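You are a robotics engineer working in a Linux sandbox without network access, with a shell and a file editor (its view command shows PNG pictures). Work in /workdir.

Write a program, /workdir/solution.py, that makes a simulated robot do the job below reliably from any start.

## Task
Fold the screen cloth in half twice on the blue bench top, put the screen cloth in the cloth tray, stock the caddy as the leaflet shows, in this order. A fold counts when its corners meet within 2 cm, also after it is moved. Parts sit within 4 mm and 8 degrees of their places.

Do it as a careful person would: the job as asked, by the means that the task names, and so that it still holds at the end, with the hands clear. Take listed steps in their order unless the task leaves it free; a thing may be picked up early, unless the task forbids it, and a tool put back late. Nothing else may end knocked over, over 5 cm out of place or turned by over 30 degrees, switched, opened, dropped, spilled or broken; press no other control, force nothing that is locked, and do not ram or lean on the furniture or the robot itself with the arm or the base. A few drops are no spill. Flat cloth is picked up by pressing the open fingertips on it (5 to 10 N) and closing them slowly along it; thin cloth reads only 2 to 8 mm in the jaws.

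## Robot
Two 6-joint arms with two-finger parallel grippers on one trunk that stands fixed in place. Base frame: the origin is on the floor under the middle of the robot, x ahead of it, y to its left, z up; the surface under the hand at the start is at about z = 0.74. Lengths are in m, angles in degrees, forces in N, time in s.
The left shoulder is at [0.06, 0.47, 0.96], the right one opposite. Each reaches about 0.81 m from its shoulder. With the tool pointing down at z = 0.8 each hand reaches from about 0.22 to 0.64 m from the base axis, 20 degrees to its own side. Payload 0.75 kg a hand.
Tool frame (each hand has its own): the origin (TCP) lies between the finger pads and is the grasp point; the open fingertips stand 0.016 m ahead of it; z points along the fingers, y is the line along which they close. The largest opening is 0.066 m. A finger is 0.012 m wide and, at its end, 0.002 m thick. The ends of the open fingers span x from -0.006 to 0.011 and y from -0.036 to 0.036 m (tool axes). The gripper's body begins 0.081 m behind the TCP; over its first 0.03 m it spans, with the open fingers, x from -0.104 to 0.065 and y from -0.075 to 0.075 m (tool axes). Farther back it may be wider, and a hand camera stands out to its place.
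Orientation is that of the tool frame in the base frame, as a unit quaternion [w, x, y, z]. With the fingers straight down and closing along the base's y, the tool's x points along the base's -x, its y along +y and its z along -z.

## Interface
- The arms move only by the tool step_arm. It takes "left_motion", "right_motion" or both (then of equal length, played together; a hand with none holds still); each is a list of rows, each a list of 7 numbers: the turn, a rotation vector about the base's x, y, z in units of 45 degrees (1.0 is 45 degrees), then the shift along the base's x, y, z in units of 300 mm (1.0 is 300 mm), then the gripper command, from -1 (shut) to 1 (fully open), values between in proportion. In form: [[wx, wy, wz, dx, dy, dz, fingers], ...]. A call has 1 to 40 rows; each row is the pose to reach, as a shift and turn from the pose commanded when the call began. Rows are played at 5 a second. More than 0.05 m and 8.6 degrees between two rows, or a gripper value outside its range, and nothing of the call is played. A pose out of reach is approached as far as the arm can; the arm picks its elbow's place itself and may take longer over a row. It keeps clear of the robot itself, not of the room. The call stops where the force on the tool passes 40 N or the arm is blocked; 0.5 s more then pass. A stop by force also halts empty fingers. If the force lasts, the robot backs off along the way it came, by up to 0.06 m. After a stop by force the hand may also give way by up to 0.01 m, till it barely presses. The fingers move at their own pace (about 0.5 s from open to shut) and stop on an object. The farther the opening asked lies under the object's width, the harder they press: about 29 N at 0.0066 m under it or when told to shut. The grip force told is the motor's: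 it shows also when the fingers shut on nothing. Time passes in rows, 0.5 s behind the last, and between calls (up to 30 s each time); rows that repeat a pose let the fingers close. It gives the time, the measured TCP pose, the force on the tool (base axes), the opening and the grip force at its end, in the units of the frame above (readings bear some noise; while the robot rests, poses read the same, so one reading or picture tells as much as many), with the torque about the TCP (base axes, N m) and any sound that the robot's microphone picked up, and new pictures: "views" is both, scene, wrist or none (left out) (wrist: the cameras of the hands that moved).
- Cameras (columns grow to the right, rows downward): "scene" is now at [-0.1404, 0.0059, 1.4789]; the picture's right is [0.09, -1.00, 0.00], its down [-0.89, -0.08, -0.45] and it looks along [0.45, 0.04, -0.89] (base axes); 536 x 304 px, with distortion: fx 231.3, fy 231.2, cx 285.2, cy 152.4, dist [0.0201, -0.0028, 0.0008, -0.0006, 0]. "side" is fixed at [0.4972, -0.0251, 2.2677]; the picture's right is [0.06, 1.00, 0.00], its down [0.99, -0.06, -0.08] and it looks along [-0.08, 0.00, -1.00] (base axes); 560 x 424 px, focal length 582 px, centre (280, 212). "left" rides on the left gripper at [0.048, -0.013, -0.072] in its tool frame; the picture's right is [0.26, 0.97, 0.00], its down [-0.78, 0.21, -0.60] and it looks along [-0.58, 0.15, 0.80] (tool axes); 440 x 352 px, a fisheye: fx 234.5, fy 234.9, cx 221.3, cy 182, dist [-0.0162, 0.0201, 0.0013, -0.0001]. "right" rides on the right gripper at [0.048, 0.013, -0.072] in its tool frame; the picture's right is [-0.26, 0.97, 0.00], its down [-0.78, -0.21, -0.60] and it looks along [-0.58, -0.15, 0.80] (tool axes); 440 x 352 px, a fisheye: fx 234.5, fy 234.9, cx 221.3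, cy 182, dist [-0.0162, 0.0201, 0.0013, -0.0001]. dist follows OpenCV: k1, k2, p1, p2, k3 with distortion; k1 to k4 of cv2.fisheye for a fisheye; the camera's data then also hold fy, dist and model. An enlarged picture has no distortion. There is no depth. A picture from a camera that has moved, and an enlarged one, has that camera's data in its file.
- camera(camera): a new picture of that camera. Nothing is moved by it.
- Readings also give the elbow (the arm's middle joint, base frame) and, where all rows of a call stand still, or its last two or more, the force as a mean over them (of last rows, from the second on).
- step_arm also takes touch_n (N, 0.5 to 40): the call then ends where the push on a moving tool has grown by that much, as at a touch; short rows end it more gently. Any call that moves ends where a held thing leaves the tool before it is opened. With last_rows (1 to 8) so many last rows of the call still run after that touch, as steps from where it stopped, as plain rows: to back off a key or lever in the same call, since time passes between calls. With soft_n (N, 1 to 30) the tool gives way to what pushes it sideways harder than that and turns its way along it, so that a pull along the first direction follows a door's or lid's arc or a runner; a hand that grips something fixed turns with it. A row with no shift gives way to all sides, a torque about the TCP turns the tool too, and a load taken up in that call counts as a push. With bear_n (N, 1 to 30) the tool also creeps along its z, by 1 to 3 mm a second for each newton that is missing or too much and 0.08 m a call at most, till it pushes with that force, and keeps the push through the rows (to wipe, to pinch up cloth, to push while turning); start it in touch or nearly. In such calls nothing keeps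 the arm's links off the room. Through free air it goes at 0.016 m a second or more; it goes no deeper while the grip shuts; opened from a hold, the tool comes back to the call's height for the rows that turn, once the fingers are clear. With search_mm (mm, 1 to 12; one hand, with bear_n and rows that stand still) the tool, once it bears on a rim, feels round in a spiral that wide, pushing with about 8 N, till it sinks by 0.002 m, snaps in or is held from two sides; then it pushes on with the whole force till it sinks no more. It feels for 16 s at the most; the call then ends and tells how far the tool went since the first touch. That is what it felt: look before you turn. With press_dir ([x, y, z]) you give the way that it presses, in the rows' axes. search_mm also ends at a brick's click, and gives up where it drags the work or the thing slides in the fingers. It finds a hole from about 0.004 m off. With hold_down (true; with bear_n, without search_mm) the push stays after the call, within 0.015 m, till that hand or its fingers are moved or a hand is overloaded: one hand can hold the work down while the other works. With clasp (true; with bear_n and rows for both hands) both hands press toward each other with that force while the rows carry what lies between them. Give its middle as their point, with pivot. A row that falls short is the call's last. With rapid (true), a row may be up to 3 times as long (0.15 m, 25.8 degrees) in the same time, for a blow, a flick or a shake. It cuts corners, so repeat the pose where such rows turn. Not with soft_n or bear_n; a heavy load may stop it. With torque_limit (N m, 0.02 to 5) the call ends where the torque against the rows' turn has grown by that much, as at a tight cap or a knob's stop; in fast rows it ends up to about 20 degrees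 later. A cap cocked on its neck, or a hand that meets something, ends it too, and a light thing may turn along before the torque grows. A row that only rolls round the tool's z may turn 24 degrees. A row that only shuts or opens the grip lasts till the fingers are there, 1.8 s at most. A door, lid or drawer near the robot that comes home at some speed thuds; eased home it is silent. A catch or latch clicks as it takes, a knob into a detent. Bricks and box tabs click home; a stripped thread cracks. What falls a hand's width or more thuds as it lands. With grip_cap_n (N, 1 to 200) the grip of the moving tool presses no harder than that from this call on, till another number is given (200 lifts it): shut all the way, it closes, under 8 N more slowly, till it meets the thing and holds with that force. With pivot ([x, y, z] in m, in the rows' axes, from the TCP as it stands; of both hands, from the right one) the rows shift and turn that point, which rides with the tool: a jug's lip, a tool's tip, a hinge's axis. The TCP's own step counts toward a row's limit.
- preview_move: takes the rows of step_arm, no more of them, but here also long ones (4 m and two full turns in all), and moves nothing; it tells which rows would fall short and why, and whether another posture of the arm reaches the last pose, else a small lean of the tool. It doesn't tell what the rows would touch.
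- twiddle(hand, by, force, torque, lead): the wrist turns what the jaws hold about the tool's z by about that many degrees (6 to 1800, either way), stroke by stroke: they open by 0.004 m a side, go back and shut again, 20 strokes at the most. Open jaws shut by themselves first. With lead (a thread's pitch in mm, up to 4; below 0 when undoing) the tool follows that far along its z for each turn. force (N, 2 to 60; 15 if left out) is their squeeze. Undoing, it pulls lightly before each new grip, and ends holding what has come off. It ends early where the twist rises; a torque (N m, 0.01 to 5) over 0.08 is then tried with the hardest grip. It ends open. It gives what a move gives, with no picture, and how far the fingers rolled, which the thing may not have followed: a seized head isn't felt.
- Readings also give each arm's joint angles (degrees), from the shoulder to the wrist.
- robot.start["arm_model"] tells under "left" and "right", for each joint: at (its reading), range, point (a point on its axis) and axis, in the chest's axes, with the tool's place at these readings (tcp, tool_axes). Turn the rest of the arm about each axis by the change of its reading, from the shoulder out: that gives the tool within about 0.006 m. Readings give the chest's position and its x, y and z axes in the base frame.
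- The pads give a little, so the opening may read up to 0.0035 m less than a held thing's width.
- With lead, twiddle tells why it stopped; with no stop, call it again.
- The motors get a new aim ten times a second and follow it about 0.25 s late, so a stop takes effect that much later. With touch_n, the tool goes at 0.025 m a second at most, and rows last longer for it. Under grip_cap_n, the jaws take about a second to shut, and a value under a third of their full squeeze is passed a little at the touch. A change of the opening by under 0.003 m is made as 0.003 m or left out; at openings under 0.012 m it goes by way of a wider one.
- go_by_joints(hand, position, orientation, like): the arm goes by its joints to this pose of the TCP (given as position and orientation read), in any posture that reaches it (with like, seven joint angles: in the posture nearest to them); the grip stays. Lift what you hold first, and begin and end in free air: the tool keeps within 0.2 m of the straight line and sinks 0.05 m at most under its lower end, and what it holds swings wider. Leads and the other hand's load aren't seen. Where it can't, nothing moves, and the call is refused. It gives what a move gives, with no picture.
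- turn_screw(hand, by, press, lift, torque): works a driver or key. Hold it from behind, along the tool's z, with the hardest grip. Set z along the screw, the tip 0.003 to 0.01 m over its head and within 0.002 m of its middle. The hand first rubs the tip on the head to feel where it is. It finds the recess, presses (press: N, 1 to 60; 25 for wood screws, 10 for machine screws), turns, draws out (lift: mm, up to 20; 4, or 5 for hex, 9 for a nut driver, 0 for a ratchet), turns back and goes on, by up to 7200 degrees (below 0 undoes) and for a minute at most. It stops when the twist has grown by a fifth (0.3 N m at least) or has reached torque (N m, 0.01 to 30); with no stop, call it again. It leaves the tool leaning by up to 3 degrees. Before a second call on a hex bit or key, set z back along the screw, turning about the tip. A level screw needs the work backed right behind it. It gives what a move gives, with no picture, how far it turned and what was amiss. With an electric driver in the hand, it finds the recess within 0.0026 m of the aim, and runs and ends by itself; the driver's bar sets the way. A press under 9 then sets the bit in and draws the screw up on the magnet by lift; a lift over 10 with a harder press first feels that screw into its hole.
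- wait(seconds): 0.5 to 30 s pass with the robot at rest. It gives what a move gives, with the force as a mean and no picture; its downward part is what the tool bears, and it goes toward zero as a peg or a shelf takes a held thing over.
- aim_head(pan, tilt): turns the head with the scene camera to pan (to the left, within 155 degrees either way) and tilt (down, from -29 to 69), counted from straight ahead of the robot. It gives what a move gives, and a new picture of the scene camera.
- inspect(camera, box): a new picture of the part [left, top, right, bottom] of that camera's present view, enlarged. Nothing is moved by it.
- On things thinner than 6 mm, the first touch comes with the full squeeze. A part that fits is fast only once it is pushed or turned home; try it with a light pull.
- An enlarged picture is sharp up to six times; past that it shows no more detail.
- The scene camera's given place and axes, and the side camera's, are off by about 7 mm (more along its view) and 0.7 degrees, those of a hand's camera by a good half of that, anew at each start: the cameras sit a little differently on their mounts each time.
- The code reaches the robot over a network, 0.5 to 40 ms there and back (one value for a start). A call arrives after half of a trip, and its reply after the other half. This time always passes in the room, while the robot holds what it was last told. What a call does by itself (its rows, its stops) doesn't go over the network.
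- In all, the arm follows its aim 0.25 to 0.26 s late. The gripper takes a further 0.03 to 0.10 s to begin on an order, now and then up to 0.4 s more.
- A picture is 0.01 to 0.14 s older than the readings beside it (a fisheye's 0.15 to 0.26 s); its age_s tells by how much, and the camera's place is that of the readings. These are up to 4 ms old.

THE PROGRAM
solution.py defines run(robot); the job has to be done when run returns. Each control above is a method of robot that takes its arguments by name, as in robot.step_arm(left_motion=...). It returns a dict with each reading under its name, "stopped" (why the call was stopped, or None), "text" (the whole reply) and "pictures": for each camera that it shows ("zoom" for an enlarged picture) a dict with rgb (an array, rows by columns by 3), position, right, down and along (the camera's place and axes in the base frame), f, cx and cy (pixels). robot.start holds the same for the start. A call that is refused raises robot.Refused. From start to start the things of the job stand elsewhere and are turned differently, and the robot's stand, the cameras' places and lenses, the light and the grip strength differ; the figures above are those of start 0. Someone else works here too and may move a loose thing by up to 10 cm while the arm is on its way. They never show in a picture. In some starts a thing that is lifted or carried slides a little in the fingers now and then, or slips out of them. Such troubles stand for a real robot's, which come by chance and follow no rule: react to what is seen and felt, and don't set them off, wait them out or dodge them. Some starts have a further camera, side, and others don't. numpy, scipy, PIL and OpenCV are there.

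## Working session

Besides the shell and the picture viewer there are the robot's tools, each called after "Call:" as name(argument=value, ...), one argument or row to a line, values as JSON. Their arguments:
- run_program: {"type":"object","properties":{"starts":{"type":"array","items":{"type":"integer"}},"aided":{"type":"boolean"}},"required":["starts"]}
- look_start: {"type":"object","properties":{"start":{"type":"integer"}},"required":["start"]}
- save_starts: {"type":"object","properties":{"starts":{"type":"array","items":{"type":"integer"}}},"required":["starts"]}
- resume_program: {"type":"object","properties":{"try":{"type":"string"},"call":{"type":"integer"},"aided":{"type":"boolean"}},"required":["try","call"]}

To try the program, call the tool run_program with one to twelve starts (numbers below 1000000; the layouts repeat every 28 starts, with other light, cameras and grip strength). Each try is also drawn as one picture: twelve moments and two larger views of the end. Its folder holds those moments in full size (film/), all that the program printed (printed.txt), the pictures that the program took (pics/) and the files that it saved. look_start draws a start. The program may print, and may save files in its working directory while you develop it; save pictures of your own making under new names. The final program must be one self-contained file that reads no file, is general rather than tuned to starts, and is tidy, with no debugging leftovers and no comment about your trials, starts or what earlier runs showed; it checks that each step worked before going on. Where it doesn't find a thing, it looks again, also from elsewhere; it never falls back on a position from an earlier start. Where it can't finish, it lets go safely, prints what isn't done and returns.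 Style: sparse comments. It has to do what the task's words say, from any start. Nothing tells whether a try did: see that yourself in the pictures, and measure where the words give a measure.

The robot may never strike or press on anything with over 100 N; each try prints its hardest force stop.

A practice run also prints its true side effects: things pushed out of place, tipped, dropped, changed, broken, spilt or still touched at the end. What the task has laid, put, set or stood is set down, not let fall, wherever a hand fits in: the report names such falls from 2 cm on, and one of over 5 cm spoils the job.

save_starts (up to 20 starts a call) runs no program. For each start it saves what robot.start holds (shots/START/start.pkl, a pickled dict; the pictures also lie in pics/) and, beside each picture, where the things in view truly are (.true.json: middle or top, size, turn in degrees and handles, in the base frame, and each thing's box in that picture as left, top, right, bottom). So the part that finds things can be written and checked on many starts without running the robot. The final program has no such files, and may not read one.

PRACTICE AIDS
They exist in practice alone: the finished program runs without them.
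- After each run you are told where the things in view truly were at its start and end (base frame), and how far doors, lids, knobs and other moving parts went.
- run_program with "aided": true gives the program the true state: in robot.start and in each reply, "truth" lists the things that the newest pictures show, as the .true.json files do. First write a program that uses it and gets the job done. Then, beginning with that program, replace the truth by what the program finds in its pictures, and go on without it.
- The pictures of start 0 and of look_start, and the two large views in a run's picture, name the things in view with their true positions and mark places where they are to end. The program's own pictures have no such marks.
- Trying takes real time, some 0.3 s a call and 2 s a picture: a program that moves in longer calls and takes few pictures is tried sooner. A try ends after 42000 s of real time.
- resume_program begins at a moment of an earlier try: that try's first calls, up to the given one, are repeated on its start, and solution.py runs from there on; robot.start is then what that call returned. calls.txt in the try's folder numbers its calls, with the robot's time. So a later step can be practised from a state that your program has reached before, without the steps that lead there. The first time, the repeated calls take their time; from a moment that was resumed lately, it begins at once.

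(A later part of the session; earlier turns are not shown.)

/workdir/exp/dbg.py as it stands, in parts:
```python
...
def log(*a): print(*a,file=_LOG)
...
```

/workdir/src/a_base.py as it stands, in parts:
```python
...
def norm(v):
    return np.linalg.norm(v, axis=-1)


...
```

```bash
cd /workdir && cat tools/cor.py; python3 tools/cor.py 238 241 278 279 | cut -c1-250
```

```text
"""corrector table"""
import sys,re,glob,numpy as np
P=lambda l:np.array([[int(x) for x in p.split()] for p in re.findall(r'\(([^)]*)\)',l)])
B=lambda l:[np.array([float(x) for x in p.split()]) for p in re.findall(r'\[([^]]*)\]',l)]
for r in sys.argv[1:]:
  for d in sorted(glob.glob(f'/workdir/runs/{r}_*')):
    L=[l for l in open(d+'/log.txt') if l.startswith('C ')]
    for i,l in enumerate(L):
        if l.startswith('C pinched'):
            s=[x for x in L[:i] if x.startswith('C seen')][-1]; k=[x for x in L[i:i+4] if x.startswith('C slid')][-1]; dr=[x for x in L[i:] if x.startswith('C drawn')]; e=[x for x in L[i:] if x.startswith('C seen')]
            if not e: continue
            rim=B(s)[0]; oh=float(s.split()[-2]); g=rim[0]-0.7*oh; b,n=B(k)[0][[0,-1]]; c3=P(k)[3]
            f=lambda l:'%s %s %s'%(tuple(P(l)[1].tolist()),tuple(P(l)[2].tolist()),re.search(r'max (\d+)',l)[1])
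            print(r,d[-3:],'T' if c3[2] else 'B',f(s),'g',l.split()[-1],'c1',P(k)[1][0],'slid',(c3-P(s)[3])[:2],'rel %.0f abs %.0f'%(g+n-b-c3[0],g+n-c3[0]),'->',tuple(P(dr[0])[2].tolist()),'->',f(e[0]))
238 459 T (4, 3, 12) (-12, 7, 14) 20 g 2.3 c1 3 slid [-17   2] rel 2 abs 5 -> (-15, 4, 6) -> (4, 4, 12) (-12, 6, 11) 17
238 459 T (4, 4, 12) (-12, 6, 11) 17 g 3.7 c1 -19 slid [-6  5] rel -3 abs 0 -> (-7, 6, 13) -> (1, 3, 4) (-1, -3, 11) 17
238 466 T (1, 11, 11) (-13, 12, 15) 23 g 2.4 c1 2 slid [-13   2] rel -1 abs 3 -> (-9, 8, 13) -> (3, 11, 10) (-10, 12, 10) 19
238 467 T (5, 7, 10) (-10, 11, 14) 20 g 4.1 c1 -11 slid [-7 12] rel 5 abs 8 -> (-11, 0, 19) -> (3, 0, 8) (-9, 2, 8) 12
241 474 B (1, 5, 3) (-13, 1, 8) 20 g 2.9 c1 -17 slid [ 0 -1] rel 4 abs 4 -> (0, 10, 23) -> (9, 11, 3) (-1, 14, 9) 17
241 474 T (4, 16, 2) (-12, 21, 7) 25 g 2.9 c1 -13 slid [-9  4] rel 6 abs 3 -> (-7, 18, 11) -> (4, 20, 0) (-5, 20, 3) 21
241 476 T (8, 3, 3) (-9, 6, 10) 19 g 2.8 c1 -25 slid [10 -5] rel -6 abs -3 -> (-19, 16, 37) -> (-10, 3, 3) (-20, 15, 37) 45
278 430 T (7, 0, 15) (-6, -3, 15) 18 g 2.4 c1 8 slid [-22   3] rel 13 abs 10 -> (-5, 3, 10) -> (9, 0, 11) (3, -2, 11) 14
278 498 T (8, -2, 3) (-8, 1, 16) 21 g 1.9 c1 9 slid [-10   1] rel 8 abs 5 -> (0, 1, 17) -> (8, -2, 3) (1, 0, 16) 16
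279 523 T (10, -1, 6) (-6, 0, 16) 19 g 2.4 c1 11 slid [-15   3] rel 11 abs 8 -> (-5, 2, 10) -> (10, -2, 4) (2, -4, 11) 14
279 523 T (10, -2, 4) (2, -4, 11) 14 g 3.5 c1 -22 slid [-9  0] rel -3 abs -6 -> (3, 4, 23) -> (-12, -3, 3) (27, 12, 2) 42
279 527 T (5, 5, 15) (-11, 7, 14) 19 g 2.4 c1 6 slid [-13   3] rel 19 abs 16 -> (-4, 6, 20) -> (7, 8, 11) (1, 7, 14) 16
279 530 T (8, 3, 12) (-8, 5, 13) 24 g 3.7 c1 -6 slid [-14   4] rel 5 abs 2 -> (-18, 8, 29) -> (8, 5, 9) (-5, 12, 17) 23
```

```bash
cd /workdir && cat > tools/tray.py <<'E'
import sys,glob,re,numpy as np
rows=[]
for r in sys.argv[1:]:
    for d in sorted(glob.glob(f'runs/{r}_*')):
        try: L=open(d+'/log.txt').read().splitlines()
        except: continue
        idx=[i for i,l in enumerate(L) if l.startswith('C down')]
        if not idx: continue
        b=[l for l in L[:idx[-1]] if l.startswith('C seen')]
        hold=[l for l in L if l.startswith('C hold')][-1].split()[-1]
        s=[l for l in L[idx[-1]:] if l.startswith('C seen')]
        if not s: continue
        def P(l):
            c=np.array([[float(x) for x in m.split()] for m in re.findall(r'\(([-\d ]+)\)',l)[:3]]+[[0,0,0]])
            D=np.linalg.norm(c[:,None]-c[None],axis=-1); D2=np.linalg.norm(c[:,None,:2]-c[None,:,:2],axis=-1)
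            return c,D.max(),D2.max(),float(l.split()[-1]),max(D[0,3],D[1,2],D[0,1],D[2,3])
        rows.append((P(s[0])[3],d[5:],hold,P(b[-1]) if b else None,[P(x) for x in s]))
for m,d,hold,b,s in sorted(rows,key=lambda r:r[0]):
    f=lambda c:' '.join('(%d %d %d)'%tuple(x) for x in c[:3])
    print('%4.1f'%m,d,'g',hold,'B c2',b and b[0][2].astype(int),'|',f(s[0][0]),'3D %d 2D %d adj %d'%(round(s[0][1]),round(s[0][2]),round(s[0][4])),*['=> %d/%d m%.1f'%(round(x[1]),round(x[2]),x[3]) for x in s[1:]])
E
python3 tools/tray.py 238 241 278 279
```

```text
 2.2 279_start526 g 10.3 B c2 [8 2 6] | (1 11 0) (10 -1 12) (1 4 6) 3D 19 2D 15 adj 19
 2.6 241_start475 g 4.0 B c2 [ 7  4 12] | (0 11 2) (13 8 11) (12 7 12) 3D 19 2D 15 adj 18
 3.0 238_start470 g 4.3 B c2 [11  5 10] | (1 4 1) (12 5 11) (12 3 12) 3D 17 2D 13 adj 17
 3.3 238_start471 g 13.2 B c2 [-136  -49   15] | (4 3 2) (4 2 10) (-130 -69 15) 3D 153 2D 152 adj 152
 3.6 238_start468 g 13.9 B c2 [ 5  2 13] | (3 6 1) (6 5 3) (0 2 12) 3D 12 2D 8 adj 12
 4.3 279_start524 g 5.8 B c2 [ 4  4 20] | (1 5 1) (13 8 8) (13 7 16) 3D 22 2D 15 adj 22
 4.9 238_start472 g 13.9 B c2 [ 0  2 15] | (3 4 2) (5 1 10) (-2 1 15) 3D 15 2D 7 adj 15
 5.0 238_start460 g 5.4 B c2 [ 9  2 11] | (-3 9 1) (-1 9 9) (-5 11 9) 3D 15 2D 12 adj 15
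 5.1 279_start522 g 11.4 B c2 [ 8 -6  9] | (2 3 2) (5 -3 10) (-1 -5 14) 3D 15 2D 9 adj 15
 6.3 241_start481 g 11.4 B c2 [ 2 -3 15] | (4 4 2) (12 -3 10) (9 -5 14) 3D 17 2D 12 adj 17
 6.5 279_start521 g 11.4 B c2 [ 5  3 13] | (0 7 1) (1 7 10) (-8 8 12) 3D 16 2D 11 adj 16
 7.1 278_start513 g 6.2 B c2 [12 -4  7] | (2 6 2) (16 4 0) (4 7 7) 3D 16 2D 16 adj 14
 7.4 279_start531 g 12.0 B c2 [ 2  2 14] | (3 4 2) (8 0 8) (-2 2 14) 3D 14 2D 10 adj 14
 7.8 241_start483 g 11.2 B c2 [ 3  8 11] | (3 10 2) (13 8 6) (3 14 11) 3D 18 2D 15 adj 18
 7.8 241_start484 g 13.5 B c2 [-7  3  7] | (0 13 0) (3 8 13) (-8 7 8) 3D 16 2D 13 adj 14
 8.3 278_start484 g 10.4 B c2 [ 6 -3 15] | (2 8 1) (7 -1 13) (1 -2 16) 3D 18 2D 10 adj 16
 8.4 279_start528 g 13.5 B c2 [ 1 -1 14] | (2 3 2) (4 0 11) (-5 1 14) 3D 15 2D 9 adj 15
 8.6 278_start477 g 12.5 B c2 [ 1 -6 16] | (3 5 2) (10 -1 13) (-3 1 15) 3D 16 2D 13 adj 15
 8.8 238_start430 g 7.8 B c2 [ 6  0 15] | (2 5 2) (7 -1 10) (-3 -1 15) 3D 15 2D 10 adj 15
 8.8 241_start478 g 6.8 B c2 [ 0  1 15] | (5 3 2) (7 -1 3) (-1 1 14) 3D 14 2D 8 adj 14
 8.8 241_start480 g 11.9 B c2 [ 4 -6 16] | (4 6 2) (11 -1 7) (1 1 16) 3D 16 2D 11 adj 16
 8.8 278_start519 g 10.3 B c2 [ 7 -3 15] | (3 3 2) (7 -4 8) (1 -7 15) 3D 17 2D 10 adj 17
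 8.9 238_start469 g 13.6 B c2 [ 1  3 16] | (2 10 1) (6 4 3) (-3 3 16) 3D 17 2D 10 adj 17
 9.0 241_start479 g 13.0 B c2 [ 4 -5 15] | (4 3 2) (8 -3 12) (-2 -3 15) 3D 16 2D 10 adj 15
 9.0 241_start482 g 12.5 B c2 [ 2 -2 14] | (4 9 1) (7 2 13) (-3 3 15) 3D 17 2D 10 adj 16
 9.3 278_start504 g 10.3 B c2 [ 6 -8 18] | (3 3 2) (6 -8 11) (1 -9 15) 3D 18 2D 12 adj 18
 9.5 278_start506 g 4.1 B c2 [-13  -6  22] | (-10 13 0) (18 8 2) (5 6 2) 3D 29 2D 28 adj 29
 9.7 278_start480 g 12.1 B c2 [ 2  0 16] | (1 8 1) (4 3 12) (-8 3 15) 3D 17 2D 12 adj 17
10.2 238_start463 g 12.3 B c2 [ 5 -2  8] | (2 7 1) (5 1 4) (-7 7 6) 3D 14 2D 13 adj 14
10.2 278_start463 g 12.6 B c2 [ 6  5 12] | (1 10 1) (8 9 9) (-8 10 13) 3D 18 2D 16 adj 18
10.7 278_start474 g 11.1 B c2 [ 3 -7 20] | (2 4 2) (6 -6 12) (-4 -7 16) 3D 19 2D 13 adj 18
10.7 279_start533 g 11.9 B c2 [-2  1 14] | (2 3 2) (5 1 11) (-8 3 15) 3D 17 2D 13 adj 17
10.8 241_start477 g 11.7 B c2 [-14   4   6] | (4 6 1) (-1 8 11) (-10 3 6) 3D 15 2D 14 adj 12
11.1 238_start431 g 12.4 B c2 [ 1  3 15] | (3 6 1) (3 2 11) (-8 7 15) 3D 18 2D 12 adj 18
11.2 278_start511 g 11.9 B c2 [ 2  1 15] | (4 5 1) (6 1 12) (-8 3 16) 3D 19 2D 14 adj 18
11.6 279_start525 g 12.4 B c2 [-4  8 14] | (0 9 1) (4 8 11) (-10 10 15) 3D 21 2D 14 adj 21
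12.1 279_start532 g 11.8 B c2 [ 1  1 12] | (6 4 2) (9 3 3) (-5 4 12) 3D 17 2D 14 adj 17
12.6 279_start530 g 13.7 B c2 [ 3  4 15] | (-11 13 2) (8 3 12) (-8 5 13) 3D 24 2D 21 adj 24 => 23/23 m9.0
12.7 241_start476 g 12.3 B c2 [ 1  3 10] | (-1 10 1) (8 3 3) (-9 6 10) 3D 19 2D 17 adj 19 => 45/25 m8.9
12.8 238_start467 g 12.0 B c2 [ 5  4 14] | (2 6 1) (5 7 10) (-10 11 14) 3D 20 2D 16 adj 20 => 12/12 m8.1
12.8 278_start430 g 13.8 B c2 [ 1 -7 17] | (4 5 2) (7 0 15) (-6 -3 15) 3D 18 2D 13 adj 16 => 14/9 m9.8
13.3 279_start523 g 12.8 B c2 [ 3 -3 16] | (4 6 1) (10 -1 6) (-6 0 16) 3D 19 2D 16 adj 19 => 14/10 m12.5 => 42/42 m1.9
14.1 238_start459 g 12.4 B c2 [-4  4 15] | (1 7 2) (4 3 12) (-12 7 14) 3D 20 2D 16 adj 20 => 17/16 m13.9 => 17/14 m10.7
14.8 238_start466 g 15.2 B c2 [-2  7 15] | (1 9 1) (1 11 11) (-13 12 15) 3D 23 2D 18 adj 23 => 19/16 m9.3
15.0 279_start527 g 12.4 B c2 [-5  5 19] | (3 6 2) (5 5 15) (-11 7 14) 3D 19 2D 16 adj 19 => 16/11 m6.9
15.1 278_start498 g 12.7 B c2 [ 0 -2 15] | (4 5 2) (8 -2 3) (-8 1 16) 3D 21 2D 16 adj 21 => 16/8 m5.4
15.5 241_start474 g 12.0 B c2 [-1 14  9] | (6 4 2) (4 16 2) (-12 21 7) 3D 25 2D 25 adj 25 => 21/21 m6.5
```

```bash
cd /workdir && cat > tools/opt.py <<'E'
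import sys,glob,re,numpy as np
P=lambda l:np.array([[float(x) for x in m.split()] for m in re.findall(r'\(([-\d ]+)\)',l)[:3]]+[[0,0,0]])
data=[]
for r,dv in (('238',0),('241',0),('278',3),('279',0)):
    for d in sorted(glob.glob(f'runs/{r}_*')):
        L=open(d+'/log.txt').read().splitlines()
        idx=[i for i,l in enumerate(L) if l.startswith('C down')]
        if not idx: continue
        b=[l for l in L[:idx[-1]] if l.startswith('C seen')]; s=[l for l in L[idx[-1]:] if l.startswith('C seen')]
        if not s or not b or d.endswith('471'): continue
        B,T=P(b[-1]),P(s[0]); B[1:3,1]+=dv; T[1:3,1]+=dv
        data.append((r,B,T))
mx=lambda c:np.linalg.norm(c[:,None]-c[None],axis=-1).max()
for name,sel in (('old',('238','241')),('new',('278','279'))):
    D=[x for x in data if x[0] in sel]
    print(name,len(D)); print('B',np.median([x[1] for x in D],0)[:3].tolist(),'T',np.median([x[2] for x in D],0)[:3].tolist())
    for du in (-4,-2,0,2,4):
        row=[]
        for dv in (-4,-3,-2,-1,0,1,2):
            sh=np.array([[0,0,0],[du,dv,0],[du,dv,0],[0,0,0]])
            f=lambda k:sum(1/(1+np.exp(-(mx(x[k]+sh)-20)/0.9)) for x in D)
            row.append('%4.1f/%4.1f'%(f(1),f(2)))
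        print(du,*row,sep='\t')
E
python3 tools/opt.py
```

```text
old 22
B [[2.0, 9.0, 1.0], [9.0, 6.0, 10.0], [2.0, 3.0, 14.0]] T [[2.5, 6.0, 1.0], [6.0, 3.5, 10.0], [-3.0, 4.5, 14.0]]
-4	 6.0/ 7.0	 5.0/ 6.5	 4.2/ 6.0	 3.4/ 5.8	 2.8/ 5.6	 2.4/ 5.7	 2.2/ 6.0
-2	 5.4/ 4.7	 4.3/ 4.4	 3.3/ 4.3	 2.6/ 4.3	 1.9/ 4.5	 1.5/ 4.8	 1.4/ 5.3
0	 5.2/ 3.4	 4.0/ 3.3	 3.1/ 3.3	 2.4/ 3.5	 1.8/ 3.9	 1.5/ 4.4	 1.6/ 5.0
2	 5.8/ 3.0	 4.7/ 3.0	 3.9/ 3.2	 3.3/ 3.4	 2.9/ 3.9	 2.8/ 4.4	 3.1/ 5.2
4	 7.6/ 3.7	 6.7/ 3.8	 6.1/ 4.1	 5.6/ 4.4	 5.4/ 4.7	 5.4/ 5.2	 5.9/ 5.7
new 24
B [[2.5, 7.5, 1.0], [12.0, 5.0, 10.0], [2.5, 1.0, 15.0]] T [[2.0, 5.0, 2.0], [7.0, 2.5, 11.0], [-5.0, 4.0, 15.0]]
-4	10.1/11.3	 9.2/10.5	 8.4/ 9.8	 7.6/ 9.5	 6.9/ 9.4	 6.5/ 9.5	 6.4/ 9.7
-2	 9.7/ 8.7	 8.8/ 8.0	 8.0/ 7.6	 7.3/ 7.5	 6.9/ 7.6	 6.7/ 7.8	 6.7/ 8.2
0	 9.8/ 7.0	 8.9/ 6.5	 8.1/ 6.2	 7.7/ 6.1	 7.4/ 6.3	 7.4/ 6.6	 7.5/ 7.2
2	10.8/ 6.3	10.2/ 5.9	 9.8/ 5.8	 9.5/ 5.9	 9.4/ 6.1	 9.4/ 6.5	 9.9/ 7.1
4	13.4/ 6.9	12.9/ 6.6	12.6/ 6.6	12.4/ 6.7	12.3/ 7.0	12.7/ 7.3	13.3/ 7.8
```

```bash
cd /workdir && cat exp/dbg.py exp/h1.py | head -120; ls runs/279_start530 runs/279_start530/pics; sed -n 1,200p runs/279_start530/log.txt | cut -c1-220 | head -50
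```

```text
import os,time,pickle
np.set_printoptions(precision=4,suppress=True,linewidth=200)
_LOG=open('log.txt','w',buffering=1)
def log(*a): print(*a,file=_LOG)
START=int(os.getcwd().split('start')[-1].split('_')[0]); K=START//28
class Spy:
    def __init__(s,rb): s.rb=rb; s.start=rb.start; s.Refused=rb.Refused; s.T={t['name']:t for t in rb.start.get('truth',[])}; s.T0=dict(s.T); s.n=0
    def __getattr__(s,n):
        def f(**k):
            r=getattr(s.rb,n)(**k); s.n+=1
            for t in r.get('truth',[]) or []:
                o=s.T.get(t['name']); key='centre' if 'centre' in t else 'top'
                if o and key in t and t['name']!='screen cloth' and abs(o[key][2]-t[key][2])<0.002 and abs(t[key][2]-s.T0.get(t['name'],o)[key][2])<0.002 and np.hypot(*(np.array(o[key])-t[key])[:2])>0.008: log('MOVED call',s.n,t['name'],o[key],t[key])
                if o and t['name']=='screen cloth' and min(o['lies_open'],t['lies_open'])>0.95 and np.hypot(*(np.array(o[key])-t[key])[:2])>0.008: log('MOVED call',s.n,t['name'],o[key],t[key])
                s.T[t['name']]=t
            if r.get('stopped'): log('STOP call',s.n,r['stopped'])
            elif n=='step_arm' and any(w in r['text'] for w in('short','reach','could not','limit')): log('SHORT call',s.n,[l[max(0,max(l.find(w) for w in('short','reach','limit'))-100):][:200] for l in r['text'].split('\n') if any(w in l for w in('short','reach','could not','limit'))][0][-200:])
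            return r
        return f
def st(rig,tag,*hs):
    for h in hs or HANDS: log(tag,'#',rig.robot.n,h,rig.pose(h).round(3),'gap',rig.gap(h),'F',rig.reading[h+'_force'],rig.reading[h+'_grip_force'])
def tc(rig): return np.array(rig.robot.T['screen cloth']['own_corners'])

RIG=[None]; KEEP={}; NK=[0]
def keep(tag,v,**k):
    cv2.imwrite('s_%s.png'%tag,v.rgb[...,::-1].astype(np.uint8)); d=dict(v.__dict__); d['rgb']=v.rgb.astype(np.uint8); d['likeness']={}
    pickle.dump(dict(view=d,truth=dict(RIG[0].robot.T),**k),open('k_%s.pkl'%tag,'wb'))
_w=Rig.wrist; _z=Rig.zoom
def _wr(self,h,box=None):
    v=_w(self,h,box); keep('%03d%s'%(self.robot.n,h[0]),v); return v
def _zo(self,p):
    v=_z(self,p); keep('%03dz'%self.robot.n,v); return v
Rig.wrist=_wr; Rig.zoom=_zo
mm=lambda a:' '.join('(%s)'%' '.join('%.0f'%(1000*v) for v in r) for r in a)
SC=[None]
def world(rig):
    """truth -> calibrated frame, by the spread cloth"""
    v,T=SC[0]; C=corners_in(rig,v); C=np.array([C[norm(C-t).argmin()] for t in T]); ang,sh=rigid_fit(T,C)
    return lambda xy: spun(np.array(xy)[...,:2],ang)+sh
_sc=see_cloth
def see_cloth(rig):
    v=_sc(rig)
    if rig.robot.T['screen cloth']['lies_open']>0.95 or SC[0] is None: SC[0]=v,tc(rig)[:,:2]
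    return v
def fmt(a): return ' '.join('%.1f'%x if isinstance(x,float) else str(np.round(x,1)) if isinstance(x,np.ndarray) else str(x) for x in a)
def true_off(rig,p):
    t=rig.robot.T[p.name]; C=rig.robot.T['cleaning caddy']; return 'true %s z%.0f t%d'%(((t['centre'][:2]-spun(p.hole,C['yaw'])-C['centre'][:2])*1000).round(1),(t['foot_top_z'][0]-CADDY_TOP)*1000,t['tilt'])
def note(tag,*a):
    rig=RIG[0]; T=rig.robot.T; n='#%d'%rig.robot.n
    if tag=='tray': t=a[0].tray; log('N tray',n,t and ((t.origin-world(rig)(T['cloth tray inside']['top']))*1000).round(),a[0].edge)
    elif tag=='parts':
        to=world(rig); log('N parts',n,'caddy %.2f'%a[1],((a[0].caddy[:2]-to(T['cleaning caddy']['centre']))*1000).round(),' '.join('%.2f/%.0f'%(e,1000*norm(xy[:2]-to(T[p.name]['centre']))) for p,(xy,e) in a[2].items()))
    elif tag=='cloth':
        f=a[0]; rig.zoom(around(f.xy(0.0),0.2)); t=T['screen cloth']; Q=tc(rig)[[3,0,1,2]]; L=np.c_[f.local(world(rig)(Q)),Q[:,2]-0.741]
        ex=[(np.array([np.nan if y is None else y for y in x])*1000) if isinstance(x,(list,np.ndarray)) else x for x in a[2:]]
        if a[1] in('f1','take','far'): txt=mm([L[1]-L[0],L[2]-L[3]])+' c3,c2 '+mm(L[[0,3],:2])
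        else: txt=mm(L[1:]-L[0])+' max %.0f top %.0f c3 '%(1000*norm(Q[:,None]-Q).max(),t['top_z']*1000-740)+mm(L[:1])
        log('C',a[1],n,txt,fmt(ex))
    elif tag=='hang':
        f=a[0]; rig.zoom(around(f.xy(0.0),0.2)); Q=tc(rig)[[3,0,1,2]]; log('N hang',n,mm(np.c_[f.local(world(rig)(Q)),Q[:,2]-0.741]))
    elif tag=='save': save(*a)
    elif tag=='look': rig.wrist(a[0])
    elif tag=='FAILED': log('FAILED',n,*a)
    elif a and isinstance(a[0],Part): log('P',tag,n,fmt([('%.2f'%x if isinstance(x,float) else x) for x in a[1:]]),true_off(rig,a[0]) if tag in('over','left','trouble','slid','held') else '')
    else: log('N',tag,n,fmt(a))
_run=run
BN=[None]; _bi=Bench.__init__
def _binit(self,rig): _bi(self,rig); BN[0]=self
Bench.__init__=_binit
_ri=Rig.__init__
def _init(self,robot): _ri(self,robot); RIG[0]=self
Rig.__init__=_init
def run(robot):
    _run(Spy(robot)); rig=RIG[0]; rig.aim_head(0,50); rig.zoom(area((0.2,-0.6),(0.7,0.6))); T=rig.robot.T; Q=tc(rig); tr=T['cloth tray inside']['top']
    log('R cloth max %.0f xy %.0f off %s'%(1000*norm(Q[:,None]-Q).max(),1000*norm((Q[:,None]-Q)[...,:2]).max(),mm([np.array(T['screen cloth']['centre'])-tr])),'| parts',*['ok' if norm(T[p.name]['centre'][:2]-spun(p.hole,T['cleaning caddy']['yaw'])-T['cleaning caddy']['centre'][:2])<0.004 and T[p.name]['tilt']<8 and abs(T[p.name]['foot_top_z'][0]-0.745)<0.003 else true_off(rig,p) for p in PARTS])
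def plain(o):
    if isinstance(o,Part): return ('Part',o.name)
    if isinstance(o,(View,Frame,Arm)): return (type(o).__name__,{k:({} if k=='likeness' else v) for k,v in o.__dict__.items()})
    return ('raw',o)
def unplain(o):
    if o[0]=='Part': return [p for p in PARTS if p.name==o[1]][0]
    if o[0]=='raw': return o[1]
    x=globals()[o[0]].__new__(globals()[o[0]]); x.__dict__.update(o[1]); return x
def save(tag,b,*more):
    rig=RIG[0]; b=b or BN[0]; rig.grip({'left':rig.arms['left'].order}); log('SAVE',tag,rig.robot.n)
    pickle.dump(dict(x=rig.calibration.x,arms={h:plain(a) for h,a in rig.arms.items()},whole=plain(rig.whole),head=rig.head,reading={k:v for k,v in rig.reading.items() if k!='pictures'},T=rig.robot.T,sc=(plain(SC[0][0]),SC[0][1]),
      parts={p.name:f for p,f in b.parts.items()},seated=[p.name for p in b.seated],caddy=b.caddy,tray=plain(b.tray),edge=b.edge,more=[plain(m) for m in more]),open('state_%s.pkl'%tag,'wb'))
def restore(robot,tag):
    import glob
    d=pickle.load(open(sorted(glob.glob('/workdir/runs/%s_start%d/state_%s.pkl'%(globals().get('FROM','*'),START,tag)))[0],'rb')); rig=RIG[0]=Rig.__new__(Rig); rig.robot=Spy(robot); rig.robot.T=d['T']
    rig.arms={h:unplain(a) for h,a in d['arms'].items()}; rig.calibration=Calibration(rig.arms); rig.calibration.x=d['x']; rig.calibration.solve(0); rig.whole=unplain(d['whole']); rig.head=d['head']; rig.reading=d['reading']; SC[0]=unplain(d['sc'][0]),d['sc'][1]
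    b=Bench(rig); P={p.name:p for p in PARTS}; b.parts={P[n]:f for n,f in d['parts'].items()}; b.seated=[P[n] for n in d['seated']]; b.caddy=d['caddy']; b.tray=unplain(d['tray']); b.edge=d['edge']
    return rig,b,*[unplain(m) for m in d['more']]
runs/279_start530:
calls.txt
film
film.png
k_004z.pkl
k_006r.pkl
k_008r.pkl
k_010r.pkl
k_012r.pkl
k_014z.pkl
k_016z.pkl
k_018l.pkl
k_020l.pkl
k_022l.pkl
k_024l.pkl
k_026z.pkl
k_027z.pkl
k_029z.pkl
k_031r.pkl
k_034z.pkl
k_036z.pkl
k_037l.pkl
k_038r.pkl
k_040z.pkl
k_053z.pkl
k_058z.pkl
k_059z.pkl
k_062l.pkl
k_068l.pkl
k_070z.pkl
k_077l.pkl
k_078z.pkl
k_080l.pkl
k_081z.pkl
k_084z.pkl
k_088r.pkl
k_093z.pkl
k_100z.pkl
k_102l.pkl
k_103l.pkl
k_104z.pkl
k_111z.pkl
k_113l.pkl
k_114l.pkl
k_115z.pkl
k_118z.pkl
k_120z.pkl
k_123l.pkl
k_129l.pkl
k_130z.pkl
k_132z.pkl
k_135z.pkl
k_139z.pkl
k_141z.pkl
k_144l.pkl
k_145l.pkl
k_146z.pkl
k_152z.pkl
k_154l.pkl
k_155l.pkl
k_156z.pkl
k_162z.pkl
k_163l.pkl
k_164z.pkl
k_166l.pkl
k_167z.pkl
k_169l.pkl
k_170z.pkl
k_175l.pkl
k_176l.pkl
k_177z.pkl
k_182z.pkl
k_184l.pkl
k_185l.pkl
k_186z.pkl
k_191z.pkl
log.txt
pics
printed.txt
s_004z.png
s_006r.png
s_008r.png
s_010r.png
s_012r.png
s_014z.png
s_016z.png
s_018l.png
s_020l.png
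s_022l.png
s_024l.png
s_026z.png
s_027z.png
s_029z.png
s_031r.png
s_034z.png
s_036z.png
s_037l.png
s_038r.png
s_040z.png
s_053z.png
s_058z.png
s_059z.png
s_062l.png
s_068l.png
s_070z.png
s_077l.png
s_078z.png
s_080l.png
s_081z.png
s_084z.png
s_088r.png
s_093z.png
s_100z.png
s_102l.png
s_103l.png
s_104z.png
s_111z.png
s_113l.png
s_114l.png
s_115z.png
s_118z.png
s_120z.png
s_123l.png
s_129l.png
s_130z.png
s_132z.png
s_135z.png
s_139z.png
s_141z.png
s_144l.png
s_145l.png
s_146z.png
s_152z.png
s_154l.png
s_155l.png
s_156z.png
s_162z.png
s_163l.png
s_164z.png
s_166l.png
s_167z.png
s_169l.png
s_170z.png
s_175l.png
s_176l.png
s_177z.png
s_182z.png
s_184l.png
s_185l.png
s_186z.png
s_191z.png
solution.py
state_packet.pkl
state_strip.pkl
state_tray.pkl

runs/279_start530/pics:
000_left.json
000_left.png
000_right.json
000_right.png
000_scene.json
000_scene.png
000_side.json
000_side.png
002_scene.json
002_scene.png
003_scene.json
003_scene.png
004_zoom.json
004_zoom.png
007_right.json
007_right.png
009_right.json
009_right.png
012_right.json
012_right.png
014_right.json
014_right.png
017_zoom.json
017_zoom.png
018_scene.json
018_scene.png
019_zoom.json
019_zoom.png
022_left.json
022_left.png
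024_left.json
024_left.png
027_left.json
027_left.png
029_left.json
029_left.png
032_zoom.json
032_zoom.png
033_zoom.json
033_zoom.png
035_zoom.json
035_zoom.png
038_right.json
038_right.png
040_scene.json
040_scene.png
041_zoom.json
041_zoom.png
044_zoom.json
044_zoom.png
045_left.json
045_left.png
046_right.json
046_right.png
048_zoom.json
048_zoom.png
065_zoom.json
065_zoom.png
072_zoom.json
072_zoom.png
073_zoom.json
073_zoom.png
076_left.json
076_left.png
083_left.json
083_left.png
085_zoom.json
085_zoom.png
094_left.json
094_left.png
095_zoom.json
095_zoom.png
098_left.json
098_left.png
099_zoom.json
099_zoom.png
102_zoom.json
102_zoom.png
107_right.json
107_right.png
113_zoom.json
113_zoom.png
121_zoom.json
121_zoom.png
123_left.json
123_left.png
124_zoom.json
124_zoom.png
125_zoom.json
125_zoom.png
133_zoom.json
133_zoom.png
135_left.json
135_left.png
136_zoom.json
136_zoom.png
137_zoom.json
137_zoom.png
140_zoom.json
140_zoom.png
141_scene.json
141_scene.png
142_zoom.json
142_zoom.png
145_left.json
145_left.png
152_left.json
152_left.png
153_zoom.json
153_zoom.png
155_zoom.json
155_zoom.png
159_zoom.json
159_zoom.png
164_zoom.json
164_zoom.png
165_scene.json
165_scene.png
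166_zoom.json
166_zoom.png
169_left.json
169_left.png
170_zoom.json
170_zoom.png
171_zoom.json
171_zoom.png
178_zoom.json
178_zoom.png
180_left.json
180_left.png
181_zoom.json
181_zoom.png
182_zoom.json
182_zoom.png
189_zoom.json
189_zoom.png
190_left.json
190_left.png
191_zoom.json
191_zoom.png
193_left.json
193_left.png
194_zoom.json
194_zoom.png
196_left.json
196_left.png
197_zoom.json
197_zoom.png
203_left.json
203_left.png
204_zoom.json
204_zoom.png
205_zoom.json
205_zoom.png
210_zoom.json
210_zoom.png
212_left.json
212_left.png
213_zoom.json
213_zoom.png
214_zoom.json
214_zoom.png
220_zoom.json
220_zoom.png
N tray #27 [-0.  0.] 0.28800000000000014
N parts #31 caddy 0.14 [-0.  0.] 0.75/0 0.85/1 0.74/2 0.88/2 0.81/1 0.74/1 0.73/1 0.71/2
N plan #34 [449.  103.4] 4.2 10.2 []
N down #44 [ 1.6 -0.8] [0.  1.1]
N pinch #49 [0.0026, 0.0022] [ 1.4 -1.6] [0.9 0.2] 6.0 1.8
N hang #52 (143 -0 39) (147 7 39) (-150 11 48) (-151 4 39)
N laid #54 [0.0022, 0.0022]
C f1 #58 (4 5 2) (2 3 2) c3,c2 (148 59) (-149 67) [-148.1   69.6] [154.1  65.2] [nan 7.3]
SAVE strip 60
N near #62 [-147.9   68.1]
N land #68 [-5.3  3.8] None 3.3 3.0
C f1 #69 (-14 17 -1) (6 7 5) c3,c2 (145 61) (-137 61) 12.9
N closed #72 6.7
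STOP call 73 stopped in row 4 (left hand): the held thing left the tool; the commanded pose is now the measured one
N lifted #75 4.1
C take #77 (-14 17 -1) (-1 -8 5) c3,c2 (145 61) (-71 67) 4.1 0.0
C far #80 (-14 17 -1) (-1 -7 5) c3,c2 (145 61) (38 64) [154.1  65.2] [146.4  76.3]
C held #83 (-14 17 -1) (-33 -1 19) (-34 6 13) max 38 top 35 c3 (145 61 1) [-32.7 -22.3]
N cling #88 0.0 0.0
C f2 #92 (-14 17 0) (5 6 15) (-5 2 21) max 27 top 28 c3 (145 61 0) 
C tap #99 (-14 17 0) (11 6 11) (1 4 16) max 30 top 28 c3 (145 61 0) 
C first #103 (-14 17 0) (11 6 11) (1 4 16) max 30 top 28 c3 (145 61 0) [155.6  80.5] [ -9.2 -15.5]
C tap #110 (-14 17 0) (13 7 8) (3 4 15) max 29 top 28 c3 (145 61 0) 
C seen #114 (-14 17 0) (13 7 8) (3 4 15) max 29 top 28 c3 (145 61 0) [157.1  81. ] [ -9.  -15.3] 10.8 10.4
SAVE packet 116
N tray #118 [-0. -0.] 0.28800000000000014
N packet #120 [ 4.2 -7.9] [166.3 149.8] 2.6
N crease #123 8.5
N land #129 [-9.3 -5. ] -12.2 2.4 -5.2
C land #129 (-14 17 0) (13 7 8) (3 4 15) max 29 top 28 c3 (62 54 0) 
C hold #131 (-9 14 1) (17 4 7) (6 2 15) max 29 top 28 c3 (62 54 0) [-50.1   4.8] 13.7
C down #134 (-11 12 2) (9 4 12) (-4 2 16) max 24 top 41 c3 (67 65 4) 11.5
N tray #139 [-0. -0.] 0.28800000000000014
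N packet #141 [1.6 1.5] [156.4 157. ] 4.3
SAVE tray 142
C first #145 (-11 12 2) (8 3 12) (-9 4 16) max 23 top 34 c3 (66 65 4) [73.3 78.3] [-18.8 -10. ]
C tap #151 (-11 13 2) (8 3 12) (-8 5 13) max 24 top 34 c3 (66 65 4) 
C seen #155 (-11 13 2) (8 3 12) (-8 5 13) max 24 top 34 c3 (66 65 4) [73. 79.] [-16.3  -9.5] 6.5 12.6
C pinched #161 (-18 4 9) (-6 -5 9) (-25 11 42) max 50 top 54 c3 (55 64 5) 3.7
C slid #163 (-18 5 9) (-6 -5 9) (-25 11 42) max 50 top 55 c3 (55 64 5) [ -3. -14.]
C slid #166 (-19 1 8) (-8 -9 9) (-28 8 40) max 49 top 53 c3 (54 68 5) [ -3.  -14.4]
C slid #169 (-18 1 7) (-6 -9 8) (-26 8 39) max 48 top 51 c3 (52 69 5) [ -3.  -14.5]
C drawn #176 (-18 2 9) (3 1 14) (-18 8 29) max 35 top 35 c3 (57 70 5) [58.  72.5] [ 0.3 -2.5]
C tap #181 (-14 -0 4) (8 5 9) (-5 12 17) max 23 top 24 c3 (56 70 5) 
C seen #185 (-14 -0 4) (8 5 9) (-5 12 17) max 23 top 24 c3 (56 70 5) [62.  78.8] [-12.5  -0.8] 6.5 9.0
FAILED #187 end
R cloth max 23 xy 23 off (2 19 5) | parts true [-94.6  18.9] z-29 t0 true [-139.2  152.2] z-29 t0 true [-174.5 -186.7] z-29 t0 true [-122.6  153.4] z-29 t0 true [-287.8  151.2] z-29 t0 true [-167.9  110.4] z-29 t0 true [
```

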